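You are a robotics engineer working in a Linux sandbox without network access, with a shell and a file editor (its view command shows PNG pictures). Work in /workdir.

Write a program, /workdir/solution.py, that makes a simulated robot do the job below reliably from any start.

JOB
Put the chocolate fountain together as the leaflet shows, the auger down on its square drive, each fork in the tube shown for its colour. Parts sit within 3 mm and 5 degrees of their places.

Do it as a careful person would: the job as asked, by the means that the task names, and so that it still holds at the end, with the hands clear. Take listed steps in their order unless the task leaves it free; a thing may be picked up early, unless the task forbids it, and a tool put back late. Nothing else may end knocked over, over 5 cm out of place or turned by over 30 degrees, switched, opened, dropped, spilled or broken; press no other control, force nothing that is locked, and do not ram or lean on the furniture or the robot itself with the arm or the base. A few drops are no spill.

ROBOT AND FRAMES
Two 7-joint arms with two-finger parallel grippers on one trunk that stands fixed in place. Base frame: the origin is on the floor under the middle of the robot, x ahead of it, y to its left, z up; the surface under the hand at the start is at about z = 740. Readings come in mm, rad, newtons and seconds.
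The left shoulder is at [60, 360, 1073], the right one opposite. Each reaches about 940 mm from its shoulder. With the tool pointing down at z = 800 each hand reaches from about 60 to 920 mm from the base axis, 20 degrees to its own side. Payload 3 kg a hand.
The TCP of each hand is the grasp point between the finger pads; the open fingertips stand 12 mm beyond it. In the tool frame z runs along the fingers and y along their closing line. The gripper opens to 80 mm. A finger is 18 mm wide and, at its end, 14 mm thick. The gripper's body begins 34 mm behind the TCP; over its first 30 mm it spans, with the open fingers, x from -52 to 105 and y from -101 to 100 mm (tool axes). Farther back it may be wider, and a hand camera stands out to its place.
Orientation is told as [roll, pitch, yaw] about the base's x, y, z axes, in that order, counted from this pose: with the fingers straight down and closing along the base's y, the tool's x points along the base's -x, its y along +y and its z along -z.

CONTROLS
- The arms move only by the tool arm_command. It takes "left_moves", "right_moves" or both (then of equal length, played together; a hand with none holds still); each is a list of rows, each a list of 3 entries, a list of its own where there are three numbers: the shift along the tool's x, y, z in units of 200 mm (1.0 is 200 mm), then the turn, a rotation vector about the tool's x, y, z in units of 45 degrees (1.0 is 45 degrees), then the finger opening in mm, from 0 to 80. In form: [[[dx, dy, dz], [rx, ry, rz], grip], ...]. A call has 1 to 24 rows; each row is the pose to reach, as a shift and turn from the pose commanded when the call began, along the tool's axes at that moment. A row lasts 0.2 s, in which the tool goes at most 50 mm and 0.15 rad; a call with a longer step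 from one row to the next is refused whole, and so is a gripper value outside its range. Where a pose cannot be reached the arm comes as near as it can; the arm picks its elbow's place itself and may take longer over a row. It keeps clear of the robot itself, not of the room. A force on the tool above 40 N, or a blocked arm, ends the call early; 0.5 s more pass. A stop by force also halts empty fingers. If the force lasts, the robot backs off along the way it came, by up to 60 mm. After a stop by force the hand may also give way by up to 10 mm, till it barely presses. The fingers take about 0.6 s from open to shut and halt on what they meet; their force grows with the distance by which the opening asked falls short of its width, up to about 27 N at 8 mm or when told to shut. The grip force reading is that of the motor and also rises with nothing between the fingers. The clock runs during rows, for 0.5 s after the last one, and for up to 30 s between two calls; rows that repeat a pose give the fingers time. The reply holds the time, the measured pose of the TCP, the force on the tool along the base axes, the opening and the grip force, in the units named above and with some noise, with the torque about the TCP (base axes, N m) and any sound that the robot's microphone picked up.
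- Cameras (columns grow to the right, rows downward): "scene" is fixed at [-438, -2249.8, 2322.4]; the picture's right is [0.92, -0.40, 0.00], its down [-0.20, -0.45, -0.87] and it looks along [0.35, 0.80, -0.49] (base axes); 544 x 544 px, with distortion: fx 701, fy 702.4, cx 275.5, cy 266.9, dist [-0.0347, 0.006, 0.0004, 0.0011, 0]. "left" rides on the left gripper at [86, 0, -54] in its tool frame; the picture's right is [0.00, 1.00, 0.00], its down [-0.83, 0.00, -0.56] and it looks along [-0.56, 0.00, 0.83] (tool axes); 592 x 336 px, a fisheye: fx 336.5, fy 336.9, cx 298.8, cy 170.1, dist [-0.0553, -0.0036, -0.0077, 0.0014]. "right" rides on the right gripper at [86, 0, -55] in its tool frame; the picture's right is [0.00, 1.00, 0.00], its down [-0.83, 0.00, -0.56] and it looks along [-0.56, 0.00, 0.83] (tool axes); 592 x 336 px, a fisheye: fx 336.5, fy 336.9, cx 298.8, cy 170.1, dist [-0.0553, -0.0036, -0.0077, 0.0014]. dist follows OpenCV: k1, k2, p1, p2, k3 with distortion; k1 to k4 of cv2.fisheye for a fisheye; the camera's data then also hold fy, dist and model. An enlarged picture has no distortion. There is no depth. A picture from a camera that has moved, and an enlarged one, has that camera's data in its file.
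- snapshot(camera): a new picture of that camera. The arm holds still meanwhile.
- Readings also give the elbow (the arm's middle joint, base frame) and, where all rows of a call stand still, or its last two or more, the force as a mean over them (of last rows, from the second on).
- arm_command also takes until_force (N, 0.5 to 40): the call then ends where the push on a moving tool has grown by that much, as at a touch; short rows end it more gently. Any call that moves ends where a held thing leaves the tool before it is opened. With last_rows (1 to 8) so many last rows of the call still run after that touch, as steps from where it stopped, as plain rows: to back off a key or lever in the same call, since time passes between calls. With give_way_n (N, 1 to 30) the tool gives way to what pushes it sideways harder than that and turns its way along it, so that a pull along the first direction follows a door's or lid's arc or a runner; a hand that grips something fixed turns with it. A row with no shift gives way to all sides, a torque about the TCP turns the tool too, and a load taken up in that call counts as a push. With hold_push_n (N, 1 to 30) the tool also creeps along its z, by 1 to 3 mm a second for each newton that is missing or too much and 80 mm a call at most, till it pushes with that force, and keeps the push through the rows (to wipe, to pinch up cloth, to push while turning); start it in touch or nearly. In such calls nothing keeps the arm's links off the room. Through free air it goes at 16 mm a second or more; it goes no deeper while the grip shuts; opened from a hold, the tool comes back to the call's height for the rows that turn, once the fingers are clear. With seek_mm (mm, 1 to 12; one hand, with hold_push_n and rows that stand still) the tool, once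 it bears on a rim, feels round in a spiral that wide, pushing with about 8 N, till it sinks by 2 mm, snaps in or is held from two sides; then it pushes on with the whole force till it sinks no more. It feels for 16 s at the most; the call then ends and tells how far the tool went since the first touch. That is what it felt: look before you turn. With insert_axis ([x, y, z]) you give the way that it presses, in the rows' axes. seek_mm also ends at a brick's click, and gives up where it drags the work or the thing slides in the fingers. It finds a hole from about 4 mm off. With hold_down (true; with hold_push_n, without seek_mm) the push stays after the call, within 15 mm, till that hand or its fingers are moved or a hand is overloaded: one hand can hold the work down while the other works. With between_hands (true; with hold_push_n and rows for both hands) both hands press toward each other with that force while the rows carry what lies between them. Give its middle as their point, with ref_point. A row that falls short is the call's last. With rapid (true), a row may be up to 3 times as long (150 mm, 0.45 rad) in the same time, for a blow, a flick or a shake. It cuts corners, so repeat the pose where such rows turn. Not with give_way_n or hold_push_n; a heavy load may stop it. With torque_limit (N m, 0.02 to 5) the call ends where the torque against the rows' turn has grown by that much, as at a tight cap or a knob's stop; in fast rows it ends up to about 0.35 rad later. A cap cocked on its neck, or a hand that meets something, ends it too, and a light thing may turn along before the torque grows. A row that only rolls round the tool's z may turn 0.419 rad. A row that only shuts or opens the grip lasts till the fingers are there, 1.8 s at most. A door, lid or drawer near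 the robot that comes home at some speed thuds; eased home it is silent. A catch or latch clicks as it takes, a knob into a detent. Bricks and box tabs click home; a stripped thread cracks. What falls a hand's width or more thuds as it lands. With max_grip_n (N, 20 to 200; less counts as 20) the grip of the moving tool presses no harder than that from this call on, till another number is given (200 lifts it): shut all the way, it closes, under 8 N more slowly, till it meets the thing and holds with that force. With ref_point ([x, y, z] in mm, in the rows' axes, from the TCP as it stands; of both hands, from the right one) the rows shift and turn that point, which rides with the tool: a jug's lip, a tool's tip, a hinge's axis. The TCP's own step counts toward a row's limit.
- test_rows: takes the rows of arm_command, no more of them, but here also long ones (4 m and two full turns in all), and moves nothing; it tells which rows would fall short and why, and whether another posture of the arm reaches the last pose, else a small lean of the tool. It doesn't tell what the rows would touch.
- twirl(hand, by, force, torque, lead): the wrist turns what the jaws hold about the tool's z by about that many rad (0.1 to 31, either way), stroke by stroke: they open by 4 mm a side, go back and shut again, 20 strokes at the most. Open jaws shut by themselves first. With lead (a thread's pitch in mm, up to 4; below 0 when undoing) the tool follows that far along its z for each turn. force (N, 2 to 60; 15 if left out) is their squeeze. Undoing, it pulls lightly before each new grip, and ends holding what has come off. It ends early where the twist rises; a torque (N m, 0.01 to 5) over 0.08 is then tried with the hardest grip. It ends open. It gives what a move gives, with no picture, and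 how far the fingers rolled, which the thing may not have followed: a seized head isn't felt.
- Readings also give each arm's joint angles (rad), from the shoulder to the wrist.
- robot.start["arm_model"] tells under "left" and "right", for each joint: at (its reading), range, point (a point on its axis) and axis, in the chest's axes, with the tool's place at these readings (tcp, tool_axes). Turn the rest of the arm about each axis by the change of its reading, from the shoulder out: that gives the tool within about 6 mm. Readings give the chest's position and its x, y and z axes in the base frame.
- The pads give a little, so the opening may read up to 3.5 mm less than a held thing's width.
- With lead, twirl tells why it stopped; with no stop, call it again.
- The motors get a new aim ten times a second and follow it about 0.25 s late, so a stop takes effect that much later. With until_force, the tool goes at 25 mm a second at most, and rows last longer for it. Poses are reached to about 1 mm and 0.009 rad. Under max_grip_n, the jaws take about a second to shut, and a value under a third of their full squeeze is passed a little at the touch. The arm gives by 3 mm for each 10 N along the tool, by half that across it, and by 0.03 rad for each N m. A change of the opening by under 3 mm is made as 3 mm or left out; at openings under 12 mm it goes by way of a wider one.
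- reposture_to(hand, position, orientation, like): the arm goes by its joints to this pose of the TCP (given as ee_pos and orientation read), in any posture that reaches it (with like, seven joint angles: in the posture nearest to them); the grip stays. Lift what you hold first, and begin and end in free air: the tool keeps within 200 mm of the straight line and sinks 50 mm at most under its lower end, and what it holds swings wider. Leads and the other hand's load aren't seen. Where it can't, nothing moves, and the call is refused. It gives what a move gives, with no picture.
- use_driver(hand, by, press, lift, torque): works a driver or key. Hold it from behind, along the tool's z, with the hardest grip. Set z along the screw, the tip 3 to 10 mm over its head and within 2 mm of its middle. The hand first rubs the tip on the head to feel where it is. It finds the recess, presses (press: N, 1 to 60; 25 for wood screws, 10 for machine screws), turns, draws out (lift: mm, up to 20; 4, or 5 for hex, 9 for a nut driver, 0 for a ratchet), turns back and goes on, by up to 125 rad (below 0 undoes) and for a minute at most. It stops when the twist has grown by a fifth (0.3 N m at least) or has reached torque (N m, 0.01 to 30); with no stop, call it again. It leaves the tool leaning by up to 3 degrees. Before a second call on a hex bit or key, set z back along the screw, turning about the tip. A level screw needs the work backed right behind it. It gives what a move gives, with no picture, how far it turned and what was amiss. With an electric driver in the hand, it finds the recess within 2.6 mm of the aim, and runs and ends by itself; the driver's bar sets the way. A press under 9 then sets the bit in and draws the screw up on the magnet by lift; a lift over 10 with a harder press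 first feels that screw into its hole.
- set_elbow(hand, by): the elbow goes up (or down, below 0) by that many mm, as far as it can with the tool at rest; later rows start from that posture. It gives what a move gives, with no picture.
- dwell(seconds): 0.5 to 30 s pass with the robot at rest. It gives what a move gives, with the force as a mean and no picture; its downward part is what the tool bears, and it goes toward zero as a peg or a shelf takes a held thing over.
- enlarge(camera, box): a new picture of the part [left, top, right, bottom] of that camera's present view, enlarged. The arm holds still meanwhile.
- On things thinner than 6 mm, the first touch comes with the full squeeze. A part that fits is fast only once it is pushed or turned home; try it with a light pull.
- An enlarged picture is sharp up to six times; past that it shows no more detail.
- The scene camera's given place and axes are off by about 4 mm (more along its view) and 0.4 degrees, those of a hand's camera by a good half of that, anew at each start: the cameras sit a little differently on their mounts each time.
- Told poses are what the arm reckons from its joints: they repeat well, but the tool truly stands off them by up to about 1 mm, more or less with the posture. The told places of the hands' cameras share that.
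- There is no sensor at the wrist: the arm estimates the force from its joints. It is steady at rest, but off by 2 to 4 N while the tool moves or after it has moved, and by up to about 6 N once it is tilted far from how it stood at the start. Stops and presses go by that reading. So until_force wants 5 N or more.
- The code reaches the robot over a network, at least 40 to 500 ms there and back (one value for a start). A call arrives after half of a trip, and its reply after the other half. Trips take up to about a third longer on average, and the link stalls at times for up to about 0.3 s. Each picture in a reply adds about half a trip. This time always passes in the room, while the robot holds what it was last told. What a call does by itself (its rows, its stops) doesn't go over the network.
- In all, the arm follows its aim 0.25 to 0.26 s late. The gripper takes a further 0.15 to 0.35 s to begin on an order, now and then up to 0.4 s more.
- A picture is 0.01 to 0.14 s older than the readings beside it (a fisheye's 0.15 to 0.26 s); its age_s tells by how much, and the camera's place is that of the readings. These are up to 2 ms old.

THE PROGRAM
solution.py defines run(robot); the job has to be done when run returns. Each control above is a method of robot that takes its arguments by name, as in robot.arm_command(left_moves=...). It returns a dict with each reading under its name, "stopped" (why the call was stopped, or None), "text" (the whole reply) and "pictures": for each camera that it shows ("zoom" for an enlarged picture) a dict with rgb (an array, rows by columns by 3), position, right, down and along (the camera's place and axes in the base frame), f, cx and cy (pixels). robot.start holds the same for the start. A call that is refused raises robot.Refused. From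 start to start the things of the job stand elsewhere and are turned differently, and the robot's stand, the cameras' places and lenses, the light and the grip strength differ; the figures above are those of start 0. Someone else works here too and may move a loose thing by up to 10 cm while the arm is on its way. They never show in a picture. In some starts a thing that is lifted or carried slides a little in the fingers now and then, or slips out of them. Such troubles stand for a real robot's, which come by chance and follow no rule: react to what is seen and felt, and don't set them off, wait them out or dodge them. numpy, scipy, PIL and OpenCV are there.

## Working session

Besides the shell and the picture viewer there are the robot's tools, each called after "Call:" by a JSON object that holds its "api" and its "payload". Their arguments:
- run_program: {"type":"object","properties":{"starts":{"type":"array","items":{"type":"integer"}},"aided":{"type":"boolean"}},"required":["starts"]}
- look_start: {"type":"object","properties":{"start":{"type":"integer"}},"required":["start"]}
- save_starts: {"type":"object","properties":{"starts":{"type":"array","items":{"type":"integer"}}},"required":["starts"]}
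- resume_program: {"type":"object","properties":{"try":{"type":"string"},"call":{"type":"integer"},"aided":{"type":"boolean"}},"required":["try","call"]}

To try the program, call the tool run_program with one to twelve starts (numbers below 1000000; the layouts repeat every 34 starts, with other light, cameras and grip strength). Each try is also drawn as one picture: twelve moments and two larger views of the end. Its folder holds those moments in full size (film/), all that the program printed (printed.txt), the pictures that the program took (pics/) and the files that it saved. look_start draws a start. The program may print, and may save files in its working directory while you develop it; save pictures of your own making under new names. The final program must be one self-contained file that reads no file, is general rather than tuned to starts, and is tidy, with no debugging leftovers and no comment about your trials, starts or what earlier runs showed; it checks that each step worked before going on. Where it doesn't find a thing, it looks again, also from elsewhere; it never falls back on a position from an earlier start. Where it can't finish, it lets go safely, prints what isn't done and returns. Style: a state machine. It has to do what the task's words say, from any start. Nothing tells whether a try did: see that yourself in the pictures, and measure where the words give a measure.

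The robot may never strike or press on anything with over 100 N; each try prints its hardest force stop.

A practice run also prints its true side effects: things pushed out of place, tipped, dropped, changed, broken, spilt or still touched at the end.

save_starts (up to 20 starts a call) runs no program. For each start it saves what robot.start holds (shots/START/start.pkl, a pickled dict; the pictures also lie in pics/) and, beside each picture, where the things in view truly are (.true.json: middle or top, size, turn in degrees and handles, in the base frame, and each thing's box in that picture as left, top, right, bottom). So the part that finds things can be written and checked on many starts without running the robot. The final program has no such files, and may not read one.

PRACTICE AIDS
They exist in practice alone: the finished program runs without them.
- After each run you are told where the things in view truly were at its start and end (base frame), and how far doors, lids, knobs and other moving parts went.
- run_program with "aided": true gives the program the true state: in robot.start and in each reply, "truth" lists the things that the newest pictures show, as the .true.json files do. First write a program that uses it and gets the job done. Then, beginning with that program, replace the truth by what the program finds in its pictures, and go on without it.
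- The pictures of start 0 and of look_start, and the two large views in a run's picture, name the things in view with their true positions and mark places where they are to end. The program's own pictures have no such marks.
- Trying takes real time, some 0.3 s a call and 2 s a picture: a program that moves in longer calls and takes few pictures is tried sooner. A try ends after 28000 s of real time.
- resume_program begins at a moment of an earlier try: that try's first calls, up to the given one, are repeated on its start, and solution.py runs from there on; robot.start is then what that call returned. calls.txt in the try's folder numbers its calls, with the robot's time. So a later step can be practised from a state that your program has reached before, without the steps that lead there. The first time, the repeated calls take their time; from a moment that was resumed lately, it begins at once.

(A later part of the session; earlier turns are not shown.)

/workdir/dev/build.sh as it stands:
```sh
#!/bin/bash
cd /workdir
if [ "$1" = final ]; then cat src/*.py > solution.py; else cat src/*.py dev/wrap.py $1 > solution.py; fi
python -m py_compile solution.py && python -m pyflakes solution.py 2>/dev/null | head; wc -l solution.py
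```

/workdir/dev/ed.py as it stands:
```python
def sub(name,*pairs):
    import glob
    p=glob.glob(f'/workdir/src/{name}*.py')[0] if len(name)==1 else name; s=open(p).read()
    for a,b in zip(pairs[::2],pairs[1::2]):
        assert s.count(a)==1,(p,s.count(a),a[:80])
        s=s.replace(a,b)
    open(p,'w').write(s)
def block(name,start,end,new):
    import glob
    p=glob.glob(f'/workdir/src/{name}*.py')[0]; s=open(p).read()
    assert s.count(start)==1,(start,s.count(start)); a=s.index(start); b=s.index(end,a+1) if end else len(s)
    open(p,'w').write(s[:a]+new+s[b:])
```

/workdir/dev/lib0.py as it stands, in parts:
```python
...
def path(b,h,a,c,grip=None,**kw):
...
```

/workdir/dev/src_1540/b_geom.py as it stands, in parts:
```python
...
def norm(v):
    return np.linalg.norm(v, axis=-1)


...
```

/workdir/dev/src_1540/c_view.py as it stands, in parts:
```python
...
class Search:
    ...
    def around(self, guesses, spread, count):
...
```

```bash
cd /workdir && cat src/h_job.py
```

```text
# ----------------------------------------------------------------------------------- close looks

PLAIN = 0.42


def fit_upright(view, thing, reach=16.0, among=()):
    """An upright thing that stands at a known height."""
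    return fit(view, thing, AXES * [reach, reach, 0.3], among=among)


def fit_auger(view, auger, shifts, turns, pivot, among):
    """The auger, whichever way its flight is turned."""
    spun = [auger.at(auger.top, auger.axes @ turned(angle)) for angle in range(0, 360, 30)]
    return best(fit(view, option, shifts, [*turns, 18 * auger.up], pivot, among) for option in spun)


def fit_screwed(view, auger, among):
    """The auger, screwed along its flight. That looks the same all the way, so only its ends tell how far."""
    options = [auger.at(auger.top + by * auger.up, auger.axes @ turned(360 * by / FLIGHT_PITCH)) for by in np.arange(-14, 15, 2.0)]
    return best(fit(view, option, [auger.up], among=among) for option in options)


def fit_potted(view, scene):
    """The auger in its pot, in which it may lean. The pot is found anew if it shows."""
    pot = fit_upright(view, scene.pot)
    if is_plain(pot) and (is_plain(pot, 0.1) or norm(pot.thing.top - scene.pot.top) > 5):
        scene.pot = pot.thing
    auger = scene.in_pot()
    return fit_auger(view, auger, AXES * [2.5, 2.5, 0.5], 5 * AXES[:2], auger.foot + 35 * UP, [scene.pot])


def fit_lying_fork(view, fork):
    """A fork that lies flat. Till it has been seen from close by, it may point either way."""
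    middle, yaw = fork.top - HANDLE_LENGTH / 2 * fork.up, bearing(-fork.up)
    options = [lying_fork(fork.colour, middle, yaw + flip, middle[2] - TABLE) for flip in ((0,) if fork.inspected else (0, 180))]
    return best(fit(view, option, option.axes.T * [[0.5], [10], [16]], [8 * UP], middle) for option in options)


def fit_loose(view, thing, scene):
    """A loose thing, near the place and in the pose in which it is thought to be."""
    if thing.kind == "fork" and abs(thing.tilt - 90) < 0.3:
        return fit_lying_fork(view, thing)
    if thing.kind == "auger" and thing.tilt < 10 and norm(thing.foot - scene.pot.foot) < 20:
        return fit_potted(view, scene)
    if thing.stands_on_table():
        found = fit_upright(view, thing)
        others = [Thing(kind, thing.foot + KINDS[kind].height * UP) for kind in TIERS if thing.kind in TIERS and kind != thing.kind]
        return Fit(thing, 0.0) if any(fit_upright(view, other).score > found.score + 0.1 for other in others) else found
    turns = [5 * UP, 2 * leaning(thing.up)[:, 1], *[20 * thing.up] * (thing.kind in SLIM)]
    found = fit(view, thing, AXES * [6, 6, 1.5], turns, thing.middle, scene.things())
    return fit_screwed(view, found.thing, scene.things()) if thing.kind == "auger" else found


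def fit_across(views, thing, among):
    """A thing laid on several views in turn, each time across the line of sight."""
    scores = []
    for view, reach in zip(views * 2, np.linspace(4.0, 1.5, 2 * len(views))):
        across = frame_about(unit(thing.middle - view.place), AXES[0]).T[:2]
        turns = [*(reach * 60 / max(thing.shape.height, 40) * thing.axes.T[:2]), *[20 * thing.up] * (thing.kind in SLIM)]
        thing, score = fit(view, thing, reach * across, turns, thing.middle, among)
        scores.append(score)
    return Fit(thing, np.mean(scores[len(views):]))


def rested(thing):
    """The thing upright on the table, or a fork flat on its bed, if it is seen near to that."""
    options = [upright(thing)] * (thing.kind in HOLLOW)
    options += [lying_fork(thing.colour, thing.top - HANDLE_LENGTH / 2 * thing.up, bearing(-thing.up), bed) for bed in FORK_BEDS if thing.colour]
    return next((option for option in options if abs(option.tilt - thing.tilt) < 6 and abs(option.middle[2] - thing.middle[2]) < 4.5), thing)


def locate(views, lead, scene):
    """A lost thing near a lead: just as the lead has it, or in any other pose. It has to show more plainly in an odd pose,
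    in the place of another thing, or at the edge of the views."""
    among, found = scene.things(), Search(views, lead, scene.things()).nearby(30.0)
    options = [lead, *(option.thing for option in found[:5] if option.score > 0.75 * found[0].score)]
    if lead.kind == "auger":
        options = [fit_auger(views[0], way, 3 * AXES, 3 * way.axes.T[:2], way.middle, among).thing
                   for option in options[:3] for way in (option, option.laid(option.middle, -option.up))]
        options += [way.at(way.top + turns * FLIGHT_PITCH * way.up) for way in options[2:] for turns in (-1, 1)]

    def oddity(thing):
        if at_home(thing, scene.home(thing)):
            return 0.0
        edges = thing.wire(views[0].place)[0]
        clash = np.mean(np.min([scene.room.distance(edges), *(other.distance(edges) for other in among)], 0) < 1)
        shown = np.mean([view.sees(view.project(edges)) for view in views])
        return max(clash - 0.5, 0) + 0.6 * max(0.75 - shown, 0) + (not thing.rests_on_table()) * (0.06 + 0.04 * (thing.tilt > 110))
    return best(Fit(thing, score - oddity(thing)) for thing, score in (fit_across(views, option, among) for option in options))


def find_leads(before, plan, scene, thing):
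    """Poses in which a lost thing may be, the likeliest first: those that it would have by design, then mere places.
    Far ones at which nothing has changed since the plan before come late, and those that have led nowhere come last."""
    known, home = scene.things(), scene.home(thing)
    leads = [home] if home and norm((home.top - thing.top)[:2]) < 50 else []
    if thing.kind == "auger":
        leads += [scene.in_pot()] * bool(norm((scene.pot.top - thing.top)[:2]) < 130)
    else:
        leads += find_forks(plan, [thing.colour], known) if thing.colour else find_parts(plan, [thing.kind], known)
    likeness = 0.3 + plan.share(12.0, lambda log: tint(log, thing.colour) > 0.1) if thing.colour else 1.0
    changes = [likeness * novelty(before, plan, things) for things in (known, known[1:])]
    on_table, on_base = (blobs(plan, image)[:3] for image in changes)
    for place in [*on_table, thing.middle[:2], *on_base]:
        if all(norm(place - lead.middle[:2]) > 35 for lead in leads):
            leads.append(thing.stood(place, tilted(thing.resting_tilts()[-1], 0.0)))

    def doubt(lead):
        unchanged = changes[1][norm(plan.grid - lead.middle[:2]) < 25].mean() < 0.15
        return sum(norm(place - lead.middle) < 45 for place in scene.barren), unchanged and norm((lead.top - thing.top)[:2]) > 130
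    return sorted(leads + [thing.laid(scene.base.top + 65 * heading(yaw) + 20 * UP, heading(yaw + 90)) for yaw in (0, 120, 240)], key=doubt)


def at_home(thing, home):
    return home is not None and norm(thing.top - home.top) < (6.0 if thing.colour else 3.5) and thing.tilt < 6


def is_plain(found, beyond=0.0):
    """Whether enough of a thing's edges show. Those of the auger are white on white."""
    return found.score > PLAIN + beyond - 0.06 * (found.thing.kind == "auger")


def plain(found):
    if not is_plain(found):
        raise Trouble(f"the {found.thing.name} is not where it was")
    return found.thing


# ------------------------------------------------------------------------------------- the job

SURVEY_POSES = (("left", (540, 380, 1100, 0, 25)), ("left", (660, 330, 1080, 0, 0)), ("left", (560, 100, 1100, 0, 15)),
                ("right", (540, -250, 1100, 0, 25)), ("right", (660, -220, 1080, 0, 0)), ("right", (660, -20, 1060, 0, -10)))
LEAFLET_AREA = ((760, -300), (1000, 100))
ELSEWHERE = np.array([(0, 0, 0, 0, 0), (-30, 50, 30, 20, 0), (20, -50, 10, -20, 0), (-70, 0, 70, 0, -5)], float)
PECKS = np.array([0 * UP, 0 * UP, *(1.5 * heading(np.arange(0, 360, 90))), *(2.8 * heading(np.arange(30, 390, 60))),
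                  *(4.5 * heading(np.arange(0, 360, 45)))])
SEATED, DRIVE_HEIGHT, PLAY = 6.0, 12.0, 0.7


class Job:
    """The state machine: each state does one thing, checks it, and returns the next state."""

    MOST_TROUBLES, MOST_STATES = 8, 90

    def __init__(self, robot):
        self.rig, self.scene, self.faults = Rig(robot), Scene(), (Trouble, ValueError, robot.Refused)
        self.errand = self.first_views = self.leads = None
        self.troubles, self.states, self.moved, self.tower_axis = Counter(), Counter(), Counter(), {}
        self.vantage = self.misses = 0
        self.calibrated = self.retried = False

    def run(self):
        state = self.survey
        while state:
            step = self.progress()
            self.states[step] += 1
            if self.troubles[step] >= self.MOST_TROUBLES or self.states[step] > self.MOST_STATES:
                return self.give_up()
            try:
                state = state()
            except self.faults as trouble:
                print(f"{state.__name__}: {trouble}")
                self.troubles[step] += 1
                state = self.recover

    def progress(self):
        return self.scene.built + len(self.scene.planted)

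    # ------------------------------------------------------------------------------ finding out

    def survey(self):
        self.vantage = self.troubles[0]
        self.first_views = self.look_over()
        plan = Plan(self.first_views, *SURVEY_AREA, 1.5)
        self.scene.base = find_base(plan)
        self.take_stock(plan)
        if not self.scene.pot or len(self.scene.missing()) > self.vantage:
            raise Trouble("not all of the kit is in sight")
        return self.read_leaflet

    def read_leaflet(self):
        scene, (low, high) = self.scene, np.array(LEAFLET_AREA, float)
        corners = leaflet_marks(np.array([(x, y, TABLE) for x, y in itertools.product(*zip(low, high))]))
        first, foot, _ = read_marks(self.rig.look("right", corners.reshape(-1, 3)), low, high)
        order, foot, score = read_marks(self.rig.look("right", leaflet_marks(foot), 30), foot[:2] - 15, foot[:2] + 15)
        if order != first or score < 0.3:
            raise Trouble("the leaflet's plan cannot be read")
        print("forks, from the base's +y to its -y:", ", ".join(order))
        scene.order, scene.room = order, Room(self.first_views, scene.things(), foot)
        return self.calibrate

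    def calibrate(self):
        """Finds how each hand's camera sits on its mount, from several sights of the base."""
        rig, scene = self.rig, self.scene
        for hand in reversed(HANDS):
            sightings, middle = [], scene.base.top + 62 * scene.base.axes[:, 0]
            for pose in plan_sights(scene, hand):
                self.travel(hand, pose, 80)
                view = rig.look_at(hand, scene.base)
                found = fit(view, scene.base, AXES * [10, 10, 8], [4 * UP], middle)
                found = fit(view, found.thing, AXES * 1.5, AXES * 1.0, middle)
                if found.score > PLAIN:
                    sightings.append((view, found.thing))
            if len(sightings) < 3:
                raise Trouble(f"the {hand} camera has too few sights of the base")
            rig.mount[hand], scene.base = solve_mount(sightings, scene.base)
        for view, (hand, _) in zip(self.first_views, SURVEY_POSES):
            view.remount(rig.mount[hand])
        self.take_stock(Plan(self.first_views, *SURVEY_AREA, 1.5))
        self.calibrated = True
        self.troubles.clear()
        return self.choose

    def look_over(self):
        """Views of the whole table: from other places after each miss, and from high enough."""
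        views = []
        for hand, pose in SURVEY_POSES:
            options = shifted(pose + ELSEWHERE[(self.vantage + self.misses) % len(ELSEWHERE)], np.arange(0, 300, 20)[:, None] * UP)
            options = np.array([drawn_in(hand, option) for option in options])
            self.travel(hand, options[np.argmax(self.scene.space().gap(whole_arm(hand, options, self.rig.balls(hand))) > 40)], 80)
            views.append(self.rig.look(hand))
            views[-1].open *= 1 - views[-1].covered_by([self.rig.held(hand)] if self.rig.load[hand] else [])
        return views

    def take_stock(self, plan):
        scene = self.scene
        parts = find_parts(plan, ["pot", *(kind for kind, _ in STEPS if kind != "auger")], [scene.base])
        forks = find_forks(plan, COLOURS, [scene.base, *parts])
        scene.pot = next((part for part in parts if part.kind == "pot"), scene.pot)
        scene.loose = [part for part in parts if part.kind != "pot"] + forks + ([scene.in_pot()] if scene.pot else [])
        scene.rest = np.mean([thing.middle[:2] for thing in forks or [scene.base]], 0)

    def choose(self):
        scene, self.errand, self.retried = self.scene, None, False
        if scene.missing():
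            return self.resurvey
        if not scene.wanted():
            return self.finish
        if scene.built < len(STEPS):
            self.errand = next_part(scene, self.moved)
        elif all(thing.inspected for thing in scene.loose):
            self.errand = next_fork(scene, self.moved)
        else:
            return self.inspect_forks
        if self.errand.score < HOPELESS:
            scene.lose(self.errand.thing)
            scene.barren.append(self.errand.thing.middle)
            raise Trouble(f"there is no way to take the {self.errand.thing.name}")
        return self.sight_tower if self.errand.purpose == "seat" else self.take

    def inspect_forks(self):
        scene = self.scene
        first = next(thing for thing in scene.loose if not thing.inspected)
        forks = [thing for thing in scene.loose if not thing.inspected and norm(thing.top - first.top) < 125]
        hand, pose = plan_looks(scene, np.mean([fork.middle for fork in forks], 0), 240)[0]
        self.travel(hand, pose, 80)
        for fork in forks:
            scene.lose(fork)
            view = self.rig.look(hand, (fork.top - HANDLE_LENGTH / 2 * fork.up)[None], fork.shape.height - HANDLE_LENGTH / 2)
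            scene.add(plain(fit_loose(view, fork, scene)))
        return self.choose

    def sight_tower(self):
        """Looks at what the part goes on, with the hand turned as it will be then. The play of the joints must not add up,
        so the aim goes back by that much toward where this hand first saw the tower's axis."""
        scene, hand, top = self.scene, self.errand.placer, self.scene.tower_top()
        self.travel(hand, backed(self.errand.drop), 80)
        seen = plain(fit_upright(self.rig.look_at(hand, top, among=scene.things()), top, 10, scene.things())).top[:2]
        if norm(self.tower_axis.get(hand, np.inf) - seen) > 5:
            self.tower_axis[hand] = seen
        drift = seen - self.tower_axis[hand]
        scene.base = scene.base.at(np.r_[seen - unit(drift) * min(norm(drift), PLAY), scene.base.top[2]])
        return self.take

    # -------------------------------------------------------------------------------- handling

    def take(self):
        """Takes the errand's thing. Its place counts as unknown from the look till the fingers have it."""
        rig, scene, errand = self.rig, self.scene, self.errand
        hand, thing = errand.hand, errand.thing
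        self.travel(hand, backed(errand.pick), errand.opening)
        scene.lose(thing)
        seen = plain(fit_loose(rig.look_at(hand, thing, *[scene.pot] * (thing.kind == "auger" and not thing.lying)), thing, scene))
        if norm(seen.top - thing.top) > 18:
            scene.add(seen)
            return self.choose
        standing, anyhow = seen.kind in SLIM and seen.tilt < 7, errand.purpose == "shift"
        gripped = seen.at(seen.top, frame_about(UP, seen.axes[:, 0])) if standing else upright(seen) if anyhow else seen
        yaw = errand.pick[3] + gripped.lying * wrap(bearing(seen.up) - bearing(thing.up))
        scene.shunned.append((hand, errand.pick))
        rig.grasp(hand, gripped, grips(gripped, [errand.style], np.array([yaw]))[0, 0], errand.style.width, 40.0 if anyhow else 4.0)
        scene.shunned.pop()
        if standing:
            rig.go(hand, shifted(rig.pose(hand), (seen.foot - seen.top) * [1, 1, 0]), 5.0)
        rig.lift(hand, lift_off(scene.space(), rig.held(hand)))
        return self.carry_on()

    def carry_on(self):
        """The state that takes the errand on from a lifted load."""
        if self.rig.holder() != self.errand.placer:
            return self.hand_over
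        return {"seat": self.seat, "plant": self.plant}.get(self.errand.purpose, self.put_aside)

    def fit_load(self, hand, eye):
        """The load of a hand as the camera of the hand eye shows it. It may have slid and swung between the pads."""
        held, (tcp, axes), among = self.rig.held(hand), self.rig.frame(hand), self.scene.things()
        view, across, options = self.rig.look_at(eye, held, among=among), 1.5 if eye == hand else 3.0, []
        side, ahead = axes[:, 1], np.cross(axes[:, 1], held.up)
        for slide, swing in ((4, 2), (12, 9), (20, 25)):
            shifts = [slide * held.up, across * side, (2.5 if eye == hand and held.tilt < 20 else min(slide, 10)) * ahead]
            found = fit(view, held, shifts, [swing * side, across * ahead, *[8 * held.up] * (held.kind == "auger")], tcp, among)
            options.append(found._replace(score=found.score - 0.002 * swing))
        if held.kind == "fork" and eye != hand:
            views = [self.rig.look_at(hand, held), view]
            return best(fit_across(views, option.thing, among) for option in options)
        return best(options)

    def check_load(self, hand):
        self.rig.hold(hand, plain(self.fit_load(hand, hand)))

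    def bring(self, hand, target, clear):
        """Carries the load to a height over its target. Tells the yaw in which to let it down."""
        yaw = self.errand.drop[3]
        poses = poses_for(self.rig.load[hand], target, placing_yaws(target, yaw))
        pose = poses[np.argmax(rate(self.scene.space(), hand, poses, release_opening(target), clear * UP) - 0.1 * np.abs(poses[:, 3] - yaw))]
        self.travel(hand, drawn_in(hand, shifted(pose, clear * UP)))
        return pose[3]

    def line_up(self, hand, target, clear):
        """Brings the load over its target, finds how it sits in the fingers and allows for that."""
        self.bring(hand, target, clear + 25)
        self.check_load(hand)
        return self.bring(hand, target, clear)

    def let_down(self, hand, target, yaw, height, force=8.0):
        """Lowers the load from a height over its target till it touches. Tells how high it stays."""
        pose = poses_for(self.rig.load[hand], target, np.array(yaw))
        if pose[2] + height > self.rig.pose(hand)[2] + 1:
            self.rig.lift(hand, (pose[2] + height - self.rig.pose(hand)[2]) * UP)
        self.rig.settle(hand, shifted(pose, height * UP))
        self.rig.feel(hand, -(height + SEATED + 4) * UP, force)
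        return self.rig.pose(hand)[2] - pose[2]

    def touch_down(self, hand, target, yaw, height, rest, force=8.0):
        """Like let_down. If the load stays neither at its target nor at rest over it, a look tells how far it has slid."""
        high = self.let_down(hand, target, yaw, height, force)
        if min(abs(high), abs(high - rest)) > 3 and high < rest + 10:
            held, seen = self.rig.held(hand), self.fit_load(hand, hand)
            self.rig.hold(hand, held.at(held.top + is_plain(seen) * dot(seen.thing.top - held.top, held.up) * held.up))
        return self.rig.held(hand).foot[2] - target.foot[2]

    def peck(self, hand, target, yaw, clear, rest=0.0):
        """Feels about till the load sinks to its target, or to rest over it. Tells how high it stays."""
        height = clear
        for count, offset in enumerate(PECKS):
            high = self.touch_down(hand, target.at(target.top + offset), yaw, height, rest)
            if -SEATED < high < rest + SEATED:
                return high
            if high < 0 and count > 0:
                break
            height = min(high + 5, clear)
            if count % 6 == 0:
                self.rig.lift(hand, (clear - high) * UP)
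                self.check_load(hand)
                height = clear
        raise Trouble(f"the {target.name} does not go into its place")

    def seat(self):
        hand, target = self.errand.placer, self.scene.seat(self.scene.built)
        clear, self.errand = entry(self.scene, target, self.scene.built), self.errand._replace(target=target)
        high = self.peck(hand, target, self.line_up(hand, target, clear), clear, DRIVE_HEIGHT * (target.kind == "auger"))
        return self.turn_auger if high > SEATED else self.check_seated

    def turn_auger(self):
        """Turns the auger step by step till its socket drops over the square drive."""
        hand, target = self.errand.placer, self.errand.target
        held, yaw = self.rig.held(hand), self.rig.pose(hand)[3]
        target = target.at(np.r_[held.foot[:2], target.top[2]])
        square = wrap(bearing(target.axes[:, 0]) - bearing(held.axes[:, 0]), 90)
        for step in sorted(np.arange(-45, 45, 5.0), key=abs):
            if self.touch_down(hand, target, yaw + wrap(square + step, 90), DRIVE_HEIGHT + 3, DRIVE_HEIGHT, 6.0) < SEATED:
                return self.check_seated
        raise Trouble("the auger does not drop on its drive")

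    def hand_over(self):
        rig, giver, taker = self.rig, self.errand.hand, self.errand.placer
        style = top_style(self.errand.thing, self.errand.drop[4])
        give, take = plan_meeting(self.scene, giver, rig.load[giver], style)
        self.travel(giver, give)
        self.reach(taker, backed(take), style.width + 22)
        seen = plain(self.fit_load(giver, taker))
        rig.hold(giver, seen)
        rig.grasp(taker, seen, grips(seen, [style], take[3:4])[0, 0], style.width)
        rig.let_go(giver)
        return self.carry_on()

    def plant(self):
        hand, colour = self.errand.placer, self.errand.thing.colour
        target, tube = self.scene.planted_fork(colour), self.scene.tube(colour)
        clear = entry(self.scene, target, self.scene.built)
        yaw = self.line_up(hand, target, clear + 8)
        target = target.at(plain(fit_upright(self.rig.look_at(hand, tube), tube, 12)).top + HANDLE_LENGTH * UP)
        self.errand = self.errand._replace(target=target)
        self.peck(hand, target, yaw, clear)
        return self.check_seated

    def check_seated(self):
        hand, target, among = self.errand.placer, self.errand.target, self.scene.things()
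        shown = target.at(target.top, frame_about(UP, self.rig.let_go(hand).axes[:, 0]))
        found = fit(self.rig.look_at(hand, shown, among=among), shown, AXES * [4, 4, 14], among=among)
        if not is_plain(found, -0.1) or not at_home(found.thing, target):
            raise Trouble(f"the {target.name} is not seen in its place")
        self.scene.tick_off(target)
        return self.choose

    def put_aside(self):
        hand, target = self.errand.placer, self.errand.target
        self.bring(hand, target, 40.0)
        found = self.fit_load(hand, hand)
        if is_plain(found, 0.05):
            self.rig.hold(hand, found.thing)
        self.let_down(hand, target, self.bring(hand, target, 20.0), 20.0, 6.0)
        self.moved[target.name] += 1
        left = self.rig.let_go(hand)
        if self.errand.purpose == "aside" and abs(target.tilt - target.resting_tilt()) < 1:
            self.scene.add(target.at(np.r_[left.top[:2], target.top[2]], frame_about(target.up, left.axes[:, 0])))
        else:
            self.scene.lose(left)
        return self.choose

    def travel(self, hand, goal, opening=None):
        """Takes a hand to a pose, with the other hand parked."""
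        self.park(OTHER[hand])
        self.reach(hand, goal, opening)

    def park(self, hand):
        if effort(self.rig.pose(hand) - PARKED[hand]) > 20:
            self.reach(hand, PARKED[hand], tolerance=100.0)

    def reach(self, hand, goal, opening=None, tolerance=15.0):
        """Takes a hand to a pose through free space. It turns in stages, and smaller ones when it is tilted, to keep the elbow up."""
        rig, other, laden = self.rig, OTHER[hand], bool(self.rig.load[hand])
        space = self.scene.space(other=whole_arm(other, rig.pose(other), rig.balls(other)))
        for care in ((22, 2, 0), (10, 2, 0), (10, 2, 50), (10, 30, 50), (2, 30, 50)):
            route = space.route(hand, rig.pose(hand), goal, rig.balls(hand), laden, *care)
            if route is not None:
                break
        else:
            self.scene.shunned.append((hand, goal))
            raise NoWay(f"the {hand} hand finds no free way")
        for leg, end in enumerate(route):
            if opening is not None and not laden and leg == len(route) - 1:
                rig.grip[hand] = min(float(opening), 80.0)
            start = rig.pose(hand)
            turn = 55 if max(abs(start[4]), abs(end[4])) < 32 else 25
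            for pose in np.linspace(start, end, 2 + int(max(effort(end - start) / 330, norm((end - start)[3:]) / turn)))[1:]:
                rig.go(hand, pose)
                self.tend_elbow(hand)
        if effort(goal - rig.pose(hand)) > tolerance:
            self.scene.shunned.append((hand, goal))
            raise Trouble(f"the {hand} hand does not reach its place")

    def tend_elbow(self, hand):
        if self.scene.space().gap(carried(self.rig.pose(hand), self.rig.balls(hand))) > 15:
            self.rig.raise_elbow(hand)

    # --------------------------------------------------------------------------- after trouble

    def recover(self):
        """Gets the hands clear of whatever they were at."""
        rig, space = self.rig, self.scene.space()
        if rig.last:
            self.scene.lose(rig.last)
        for hand in sorted(HANDS, key=lambda hand: bool(rig.load[hand])):
            self.tend_elbow(hand)
            if rig.load[hand]:
                rig.lift(hand, lift_off(space, rig.held(hand)))
            elif effort(rig.pose(hand) - PARKED[hand]) > 20:
                rig.fingers(hand, max(rig.opening(hand), rig.grip[hand], 20))
                here, back = space.gap(whole_arm(hand, np.array([rig.pose(hand), backed(rig.pose(hand))]), rig.balls(hand)))
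                if back > min(here, 5) - 1:
                    rig.draw_back(hand)
        rig.last = None
        return self.resurvey if self.calibrated else self.survey

    def resurvey(self):
        """Finds whether what stands on the table has been moved, and leads to what is lost."""
        scene, plan = self.scene, Plan(self.look_over(), *SURVEY_AREA, 1.5)
        scene.base = find_base(plan, scene.base)
        for thing in [thing for thing in (scene.pot, *scene.loose) if thing.stands_on_table()]:
            for found in find_parts(plan, [thing.kind], [other for other in scene.things() if other is not thing and other.kind != "auger"]):
                if 6 < norm(found.top - thing.top) < 130:
                    scene.shift(thing, found)
        if self.rig.holder():
            return self.relieve
        if not scene.missing():
            return self.choose
        self.leads = find_leads(Plan(self.first_views, *SURVEY_AREA, 1.5), plan, scene, scene.missing()[0])
        return self.search

    def search(self):
        """Looks closely at the next lead to a lost thing."""
        scene = self.scene
        if not self.leads:
            self.misses += 1
            raise Trouble(f"the {scene.missing()[0].name} is not in sight")
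        lead, views = self.leads.pop(0), []
        scene.barren.append(lead.middle)
        try:
            for hand, pose in plan_looks(scene, lead.middle, (280, 330, 240)[self.misses % 3]):
                self.travel(hand, pose, 80)
                views.append(self.rig.look(hand, lead.middle[None], 60 + lead.size))
        except NoWay:
            return self.search
        found = locate(views, lead, scene)
        if is_plain(found, -0.03) and norm(found.thing.middle - lead.middle) > lead.size + 20:
            self.leads.insert(0, found.thing)
            return self.search
        if not is_plain(found, 0.03):
            return self.search
        scene.barren.pop()
        if at_home(found.thing, scene.home(lead)):
            scene.tick_off(lead)
        else:
            scene.add(rested(found.thing))
        self.misses = 0
        return self.choose

    def relieve(self):
        """With a load in hand: tries once more with one that cannot stand by itself, and else puts it down."""
        hand = self.rig.holder()
        if self.retried or self.rig.load[hand].kind not in SLIM:
            with contextlib.suppress(NoWay):
                self.errand = plan_relief(self.scene, hand, self.rig.load[hand])
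        self.retried = True
        return self.carry_on()

    # ---------------------------------------------------------------------------------- endings

    def finish(self):
        for hand in HANDS:
            self.park(hand)
        print("the fountain is assembled")

    def give_up(self):
        """Puts down what is held, on bare table or else where it is, draws the hands back and tells what is left to do."""
        rig, hand = self.rig, self.rig.holder()
        with contextlib.suppress(*self.faults):
            if hand:
                self.errand = plan_relief(self.scene, hand, rig.load[hand])
                self.put_aside()
        with contextlib.suppress(*self.faults):
            if rig.holder():
                rig.feel(hand, (TABLE - rig.pose(hand)[2]) * UP, 6.0)
                rig.let_go(hand)
        for hand in HANDS:
            with contextlib.suppress(*self.faults):
                self.park(hand)
        print("not done:", ", ".join(thing.name for thing in self.scene.wanted()) if self.scene.base else "the whole job")


def run(robot):
    Job(robot).run()
```

```bash
cd /workdir && cat dev/x7.py; echo ----; cat dev/y1.py; echo ---; cat src/d_survey.py
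```

```text
# resume harness: _BUILT, _LOST={kind:(x,y,z)}, _MOUNT, _BASE=(x,y,yaw), _PLANTED
def _survey(self):
    rig,scene=self.rig,self.scene
    rig.mount={h:np.array(m) for h,m in _MOUNT.items()}
    rig.yaw.update(globals().get('_YAW',{}))
    scene.base=Thing('base',[_BASE[0],_BASE[1],840],turned(_BASE[2])); scene.built=_BUILT
    self.first_views=self.look_over(); plan=Plan(self.first_views,*SURVEY_AREA,1.5)
    kinds=[k for k,_ in STEPS[_BUILT:] if k!='auger']
    for k,p in _LOST.items():
        if k in kinds: kinds.remove(k)
        t=Thing(k,np.array(p,float)+KINDS[k].height/2*UP); scene.last_seen[t.name]=t
    parts=find_parts(plan,['pot',*kinds],scene.things()+list(scene.last_seen.values())); forks=find_forks(plan,COLOURS,[scene.base,*parts])
    scene.pot=next(p for p in parts if p.kind=='pot'); scene.loose=[p for p in parts if p.kind!='pot']+forks+([scene.in_pot()] if 'auger' not in _LOST and _BUILT<8 else [])
    scene.rest=np.mean([t.middle[:2] for t in forks],0)
    self.read_leaflet(); scene.room=Room(self.first_views,scene.things()+list(scene.last_seen.values()),np.r_[scene.room.leaflet-[0,MARKS_ASIDE],TABLE]); self.calibrated=True
    print(' '.join(f'{t.colour or t.kind}{t.top[:2].round().astype(int)}' for t in scene.loose), scene.room.edge, scene.room.left)
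    return self.choose
Job.survey=_survey
_prog=Job.choose
def _ch(self):
    if self.progress()>=globals().get('_UNTIL',99): return self.finish
    return _prog(self)
_ch.__name__='choose'; Job.choose=_ch
_init=Rig.__init__
def _i2(self,robot):
    P={h:robot.snapshot(camera=h)['pictures'][h] for h in HANDS}; robot.start=dict(robot.dwell(seconds=0.5),pictures=P); _init(self,robot)
Rig.__init__=_i2
----
_BUILT=4; _UNTIL=5; _LOST={'medium':(380,197,757)}; _BASE=(486.9,28.5,45.63); _MOST=4
_MOUNT={'left': [0.1, 0.17, 1.72, 0.1, 0.18, -0.02], 'right': [-0.39, -0.74, -2.39, 0.21, -0.08, 0.01]}
---


# -------------------------------------------------------------------------------------- survey

SURVEY_AREA = ((290, -500), (1060, 700))


def find_base(plan, before=None):
    """The base, by its housing or, near where it was before, by the basin on it. Its plate and tubes tell its heading and bear it out."""
    scores = plan.score("base")
    if before:
        scores = np.maximum(scores, plan.score("basin", STEPS[0][1] - KINDS["basin"].height)) * (norm(plan.grid - before.top[:2]) < 170)
    axis, score = plan.peak(scores)
    if score < 0.3 and not before:
        raise Trouble("the base is not in sight")
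    dark = plan.share(12.0, lambda log: features(log)[..., 0] < plan.wood[0] - 0.6)
    rims = cv2.dilate(plan.ring(7.0, TUBE_TOP), np.ones((5, 5)))
    plate = [(x, y) for x in (100, 112, 124, 136) for y in range(-74, 75, 12)]
    beyond = [(x, y) for x in (100, 112, 124, 136) for y in (-90, 90)] + [(152, y) for y in range(-74, 75, 21)]

    def shown(base):
        return sum(weight * plan.at(image, base.top[:2] + np.array(points) @ base.axes[:2, :2].T).mean()
                   for weight, image, points in ((1, dark, plate), (-0.5, dark, beyond), (1, rims, TUBE_PLACES)))
    base = max((Thing("base", np.r_[axis, TABLE + KINDS["base"].height], turned(yaw)) for yaw in range(360)), key=shown)
    return before if before and shown(before) > shown(base) - 0.15 else base


def plan_distance(points, things):
    """How far places lie from the outlines of things, as seen from above."""
    least = np.full(points.shape[:-1], np.inf)
    for thing in things:
        for radius, low, high, *aside in thing.shape.body:
            a, b = (thing.foot[:2] + thing.axes[:2] @ np.r_[aside or (0, 0), z] for z in (low, high))
            share = np.clip(dot(points - a, b - a) / max(dot(b - a, b - a), 1.0), 0, 1)
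            least = np.minimum(least, norm(points - a - share[..., None] * (b - a)) - radius)
    return least


def find_parts(plan, kinds, known):
    """Upright parts of these kinds, the plainest first, each beside what is known by then."""
    found, gaps = [], plan_distance(plan.grid, known)
    for kind in sorted(kinds, key=("basin", "large", "pot", "crown", "riser", "small", "medium").index):
        score = plan.score(kind)
        if kind == "pot":
            blue = plan.share(25.0, lambda log: features(log)[..., 1] < plan.wood[1] - 0.75)
            score = score * np.minimum(1, 3 * cv2.GaussianBlur(blue.astype(np.float32), (0, 0), 12 / plan.step))
        radius = max(body[0] for body in KINDS[kind].body)
        place, peak = plan.peak(score * (gaps > radius - 10))
        if peak > 0.28:
            found.append(Thing(kind, np.r_[place, TABLE + KINDS[kind].height]))
            gaps = np.minimum(gaps, plan_distance(plan.grid, found[-1:]))
    return found


def lying_fork(colour, middle, yaw, bed):
    """A fork with the middle of its handle at this place and height, and its tines along yaw."""
    return Thing("fork", np.r_[middle[:2], TABLE + bed] - HANDLE_LENGTH / 2 * heading(yaw), frame_about(-heading(yaw), UP), colour)


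def find_forks(plan, colours, known):
    """Lying forks, by the coloured strips of their handles. They are taken to point away from the robot."""
    found, free = [], plan_distance(plan.grid, known) > 0
    for colour in colours:
        share = plan.share(19.0, lambda log: tint(log, colour) > 0.1) * free
        strips = []
        for outline in cv2.findContours((share > 0.4).astype(np.uint8), cv2.RETR_EXTERNAL, cv2.CHAIN_APPROX_NONE)[0]:
            a, b, c, _ = plan.low + plan.step * cv2.boxPoints(cv2.minAreaRect(outline))[:, ::-1]
            short, long = sorted((b - a, c - b), key=norm)
            strips.append((np.hypot((norm(long) - HANDLE_LENGTH) / 25, (norm(short) - 14) / 12), (a + c) / 2, wrap(bearing(long), 180)))
        misfit, middle, yaw = min(strips, key=lambda strip: strip[0], default=(np.inf, None, None))
        if misfit < 1.3:
            found.append(lying_fork(colour, middle, yaw, FORK_BEDS[0]))
    return found


def novelty(before, plan, known, height=18.0):
    """For each place, how plainly something that is neither wood nor known has turned up there since the plan before."""
    points, hits, seen = np.insert(plan.grid, 2, TABLE + height, -1), 0, 0
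    for view, (old, old_weight), (new, new_weight) in zip(plan.views, before.layers(height), plan.layers(height)):
        weight = np.minimum(old_weight, new_weight) * (1 - sampled(view.covered_by(known), view.project(points)))
        if (weight > 0.2).any():
            change, strange = (image - np.median(image[weight > 0.2], 0) for image in (features(new - old), features(new)))
            size = np.minimum(norm(change * [0.5, 1, 1.5]) / 0.25, np.hypot(np.minimum(strange[..., 1], 0), 1.5 * strange[..., 2]) / 0.35)
            hits, seen = hits + weight * np.clip(1.5 * size - 0.5, 0, 1), seen + weight
    return hits / (seen + 0.08)


def blobs(plan, image):
    """The middles of the bright patches of a plan, the largest first."""
    image = cv2.GaussianBlur(image.astype(np.float32), (0, 0), 5 / plan.step)
    count, labels = cv2.connectedComponents((image > 0.3).astype(np.uint8))
    patches = sorted((labels == label for label in range(1, count)), key=lambda patch: -image[patch].sum())
    return [plan.grid[patch].mean(0) for patch in patches]


def leaflet_marks(feet):
    """Where the plan's four marks stand, over these points of the leaflet's lower edge."""
    lean = np.radians(LEAFLET_LEAN)
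    return feet[..., None, :] + MARKS_UP[:, None] * np.array([np.sin(lean), 0, np.cos(lean)])


def read_marks(view, low, high):
    """The colours of the plan's marks from the top down, the point of the lower edge under them, and a score."""
    x, y = np.meshgrid(*(np.arange(a, b, 0.8) for a, b in zip(low, high)))
    feet = np.stack([x.ravel(), y.ravel(), np.full(x.size, TABLE)], -1)
    pixels = view.project(leaflet_marks(feet)).transpose(1, 0, 2)
    near, around = (cv2.GaussianBlur(hue(view.log), (0, 0), size * view.scale(feet.mean(0))) for size in (1.0, 7.0))
    spots, tints = sampled((near - around) * view.open[..., None], pixels), {}
    for colour, value in COLOURS.items():
        way = unit(np.subtract(value, NEUTRALS["steel"]))
        tints[colour] = spots @ way - np.abs(spots @ [-way[1], way[0]])
    scores = {order: np.min([tints[colour][row] for row, colour in enumerate(order)], 0) for order in itertools.permutations(COLOURS)}
    order = max(scores, key=lambda option: scores[option].max())
    return order, feet[scores[order].argmax()], float(scores[order].max())


def solve_mount(sightings, base):
    """From pairs of a view and the base as it shows there: the camera's shift and turn on its mount, and the base."""
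    marks = np.array([(0, 0, 0), *((*place, TUBE_TOP - base.shape.height) for place in TUBE_PLACES)])
    pixels = [view.project(seen.top + marks @ seen.axes.T) for view, seen in sightings]

    def gaps(values):
        points = base.top + values[6:9] + marks @ (turned(values[9]) @ base.axes).T
        rows = [values / [2.5, 2.5, 4, 0.25, 0.25, 0.25, 50, 50, 0.6, 20]]
        for (view, _), seen in zip(sightings, pixels):
            view.remount(values[:6])
            rows.append((view.project(points) - seen).ravel() / view.scale(base.top) / 0.4)
        return np.concatenate(rows)
    values = least_squares(gaps, np.zeros(10), loss="soft_l1").x
    return values[:6], base.at(base.top + np.r_[values[6:8], 0], turned(values[9]) @ base.axes)


class Room:
    """The table with its walls, the leaflet's stand, and the things on it that are no part of the job."""

    STRANGE_HEIGHT, SHELF_HEIGHT, SHELF_DEPTH = 112.0, 480.0, 260.0

    def __init__(self, views, things, marks_foot):
        self.plan = Plan(views, np.subtract(SURVEY_AREA[0], 100), np.add(SURVEY_AREA[1], 100), 4.0)
        self.leaflet = marks_foot[:2] + [0, MARKS_ASIDE]
        self.far = self.leaflet[0] + LEAFLET_DEPTH
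        (x, y), wood = np.moveaxis(self.plan.grid, -1, 0), Plan(views, *SURVEY_AREA, 4.0).wood

        def not_wood(log):
            bright, warm, green = np.moveaxis(features(log) - wood, -1, 0)
            return ((np.abs(warm) > 0.33) | (np.abs(green) > 0.09) | (bright < -1.0)) & (log.max(-1) < np.log(245))
        other, raised = self.plan.share(0.0, not_wood), self.plan.share(35.0, not_wood)
        covered = (plan_distance(self.plan.grid, things) < 0).astype(np.uint8)
        ours = cv2.fillConvexPoly(np.zeros_like(covered), cv2.convexHull(cv2.findNonZero(covered)), 1) > 0

        warmth = self.plan.share(0.0, lambda log: features(log)[..., 1] - wood[1])
        warmth = np.median(warmth[(x[:, 0] > x[ours].min()) & (x[:, 0] < x[ours].max() - 60)], 0)
        walled = np.convolve(warmth, np.repeat([-1, 1], 4), "same") * (np.abs(y[0] - y[ours].max() - 90) < 100)
        self.left = y[0, walled.argmax()] + 4

        beside = (spread(ours, 4.0) > 25) & (y < self.left - 60) & (x < self.leaflet[0] - 30) & (x > x[ours].min())
        strange = cv2.morphologyEx((beside & (other > 0.5) & (raised > 0.4)).astype(np.uint8), cv2.MORPH_OPEN, np.ones((3, 3)))
        self.strange = spread(strange > 0, 4.0)
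        table = ours | (self.plan.share(0.0, lambda log: ~not_wood(log)) > 0.45)
        self.inland = spread(cv2.morphologyEx(table.astype(np.uint8), cv2.MORPH_CLOSE, np.ones((5, 5))) == 0, 4.0)
        self.edge = x[(self.inland[:, ours.any(0)] > 0).mean(1).cumsum().searchsorted(2.0), 0]

    def exposure(self, points):
        """How much nearer than is safe places lie to the table's open edge."""
        return np.maximum(self.edge + 120 - points[..., 0], 0)

    def distance(self, points):
        x, y, z = np.moveaxis(points, -1, 0)
        z, lean = z - TABLE, np.radians(LEAFLET_LEAN)
        shelf = np.hypot(np.maximum(self.far - self.SHELF_DEPTH - x, 0), np.maximum(self.SHELF_HEIGHT - z, 0))
        leaflet = np.max([(self.leaflet[0] - x) * np.cos(lean) + z * np.sin(lean), np.abs(y - self.leaflet[1]) - LEAFLET_WIDTH / 2,
                          z - LEAFLET_LENGTH * np.cos(lean)], 0)
        strange = np.hypot(self.plan.at(self.strange, points), np.maximum(z - self.STRANGE_HEIGHT, 0))
        return np.min([z + 8, self.far - x, self.left - y, shelf, leaflet - 4, strange], 0)


def spread(mask, step):
    """For each place of a plan, how far it lies from the mask."""
    return np.minimum(cv2.distanceTransform((~mask).astype(np.uint8), cv2.DIST_L2, 5) * step, 1000.0)
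```

```bash
cd /workdir && python - <<'E'
import sys; sys.path.insert(0,'/workdir/dev')
from ed import sub
sub('h', """        unchanged = changes[1][norm(plan.grid - lead.middle[:2]) < 25].mean() < 0.15
        return sum(norm(place - lead.middle) < 45 for place in scene.barren), unchanged and norm((lead.top - thing.top)[:2]) > 130
""", """        around = changes[1][norm(plan.grid - lead.middle[:2]) < 25]
        unlikely = around.sum() <= 0.15 * around.size and norm((lead.top - thing.top)[:2]) > 130
        return sum(norm(place - lead.middle) < 45 for place in scene.barren), unlikely
""")
E
cat > dev/y9.py <<'E'
_BUILT=8; _UNTIL=9; _LOST={'crown':(776,-24,765)}; _BASE=(574.4,-48.2,-177.87)
_MOUNT={'left':[-1.49,-2.16,0.14,-0.3,0.07,-0.09],'right':[2.05,2.15,-2.56,-0.07,-0.24,0.1]}
E
dev/build.sh "dev/y9.py dev/x7.py"; sed -n 575,590p runs/035_start433/calls.txt | cut -c1-150
```

```text
2271 solution.py
575 1174.4 s arm_command
576 1175.5 s arm_command
577 1176.7 s arm_command
578 1177.9 s arm_command
579 1181.2 s arm_command
580 1183.3 s arm_command
581 1185.3 s arm_command
582 1189.8 s arm_command
583 1192.3 s dwell
584 1193.8 s arm_command
585 1195.7 s arm_command
586 1199.3 s arm_command
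587 1201.6 s arm_command
588 1204.1 s arm_command
589 1206.6 s arm_command
590 1208.8 s arm_command
```

Call:
{"api": "resume_program", "payload": {"try": "035_start433", "call": 583, "aided": true}}

```text
start 433: the program ran to its end; ended at 1615 s after 209 calls; force stops 0; side effects: none; picture: runs/036_start433/film.png
truly, at the start (base frame, mm): fountain base middle [541.0, -48.0, 797.0], turned -178.0 degrees; fountain basin middle [529.0, 248.0, 760.0], turned -116.0 degrees; riser tube middle [757.0, 82.0, 774.0], turned 64.0 degrees; large tier middle [498.0, 470.0, 758.0], turned -179.0 degrees; riser tube middle [429.0, -291.0, 774.0], turned 81.0 degrees; medium tier middle [835.0, 440.0, 757.0], turned -14.0 degrees; riser tube middle [912.0, -295.0, 774.0], turned 150.0 degrees; small tier middle [769.0, 185.0, 756.0], turned -87.0 degrees; fountain crown middle [745.0, -54.0, 756.0], turned 101.0 degrees; auger middle [705.0, 284.0, 850.0], turned -94.0 degrees; dipping fork middle [617.0, -243.0, 760.0], turned -90.0 degrees; dipping fork middle [617.0, -171.0, 760.0], turned -90.0 degrees; dipping fork middle [617.0, -279.0, 760.0], turned -90.0 degrees; dipping fork middle [617.0, -207.0, 760.0], turned -90.0 degrees; fork rest middle [605.0, -225.0, 749.0], turned -90.0 degrees; narrow pot middle [705.0, 284.0, 777.0], turned -94.0 degrees
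truly, at the end (base frame, mm): fountain base middle [541.0, -48.0, 797.0], turned -178.0 degrees; fountain basin middle [575.0, -48.0, 845.0], turned -135.0 degrees; large tier middle [575.0, -47.0, 879.0], turned 99.0 degrees; medium tier middle [574.0, -48.0, 936.0], turned -57.0 degrees; riser tube middle [575.0, -48.0, 987.0], turned 2.0 degrees; small tier middle [575.0, -49.0, 993.0], turned -117.0 degrees; fountain crown middle [575.0, -49.0, 1025.0], turned -173.0 degrees; auger middle [575.0, -48.0, 941.0], turned 92.0 degrees; dipping fork middle [617.0, -243.0, 760.0], turned -90.0 degrees; dipping fork middle [617.0, -171.0, 760.0], turned -90.0 degrees; dipping fork middle [617.0, -279.0, 760.0], turned -90.0 degrees; dipping fork middle [617.0, -207.0, 760.0], turned -90.0 degrees; door slab middle [531.0, -495.0, 774.0], turned -90.0 degrees; side wall middle [573.0, -495.0, 776.0], turned -90.0 degrees; side wall middle [615.0, -495.0, 776.0], turned -90.0 degrees
END progress 9 troubles {8: 1} calls 209 cpu 45 t 1614.5
```

```bash
cd /workdir && cat runs/036_start433/log.txt | cut -c1-220 | head -80
```

```text
[28 t1237] read_leaflet
forks, from the base's +y to its -y: blue, green, yellow, red
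red[ 543 -244] yellow[ 543 -169] green[ 544 -280] blue[ 543 -208] 250.0 500.0
[32 t1245] resurvey
    leads [[776, -24, 765], [548, -486, 756], [639, -48, 860], [542, 8, 860], [542, -104, 860]]
[58 t1289] search
    locate#66 crown lead[776.  -24.  765.4] -> 0.56 [775.4 -24.5 766.2] tilt 77 ERR[-1.6 -0.5  1.2] tilt79 cpu 5
[77 t1337] take shift crown right -9 pick[775.4 -24.5 772.4 120.   10. ] drop[380.   90.  772.4  67.5  10. ]
   fit#89 crown 0.56 d[ 1.1 -0.1 -0.3] up36.7 ERR[-0.6 -0.6  1.1] tilt79
take: the fingers have not caught the crown
[97 t1383] recover
[99 t1386] resurvey
    leads [[762, -35, 765], [548, -488, 756], [1056, 53, 765], [639, -48, 860], [542, 8, 860], [542, -104, 860]]
[126 t1433] search
    locate#133 crown lead[761.9 -35.3 765.4] -> 0.57 [762.1 -31.7 764.5] tilt 78 ERR[-1.9 -0.7 -0.5] tilt79 cpu 5
[143 t1476] sight_tower
   go#147 right [ 400. -400. 1150.    0.    0.] off 2.1 swivel 24 slack 89 q[0.47, -0.78, -0.45, 2.48, -0.31, 1.4, 0.2]
   fit#152 riser 0.65 d[ 0.7 -0.8  0.1] up[0. 0.] ERR[0.1 0.  0.6] tilt0
[152 t1502] take seat crown right -12 pick[749.1 -41.2 761.1  36.2   5. ] drop[ 574.4  -48.2 1040.   -37.5    0. ]
   fit#160 crown 0.54 d[0.5 0.2 0.7] up36.4 ERR[-1.5 -0.6  0.7] tilt79
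[167 t1533] hand_over
   fit#181 crown 0.54 d[-1.1  1.4  0.6] up[-0.2  0.9] 2nd 0.54 ERR[0.1 0.1 0.6] tilt1
[189 t1574] seat
   fit#201 crown 0.47 d[-0.  -0.7  0.3] up[-0.2 -0.3] 2nd 0.46 ERR[ 0.2 -0.9  0.5] tilt0
   down#203 high 0.7 foot-off [-0.1 -0.2] yaw -38 F[1.2, -0.7, 0.5]
[203 t1604] check_seated
   fit#207 crown 0.57 d[ 0.1 -0.4 -1.3] up[0. 0.] ERR[ 0.2 -0.4 -0.8] tilt0
[207 t1608] finish
the fountain is assembled
```

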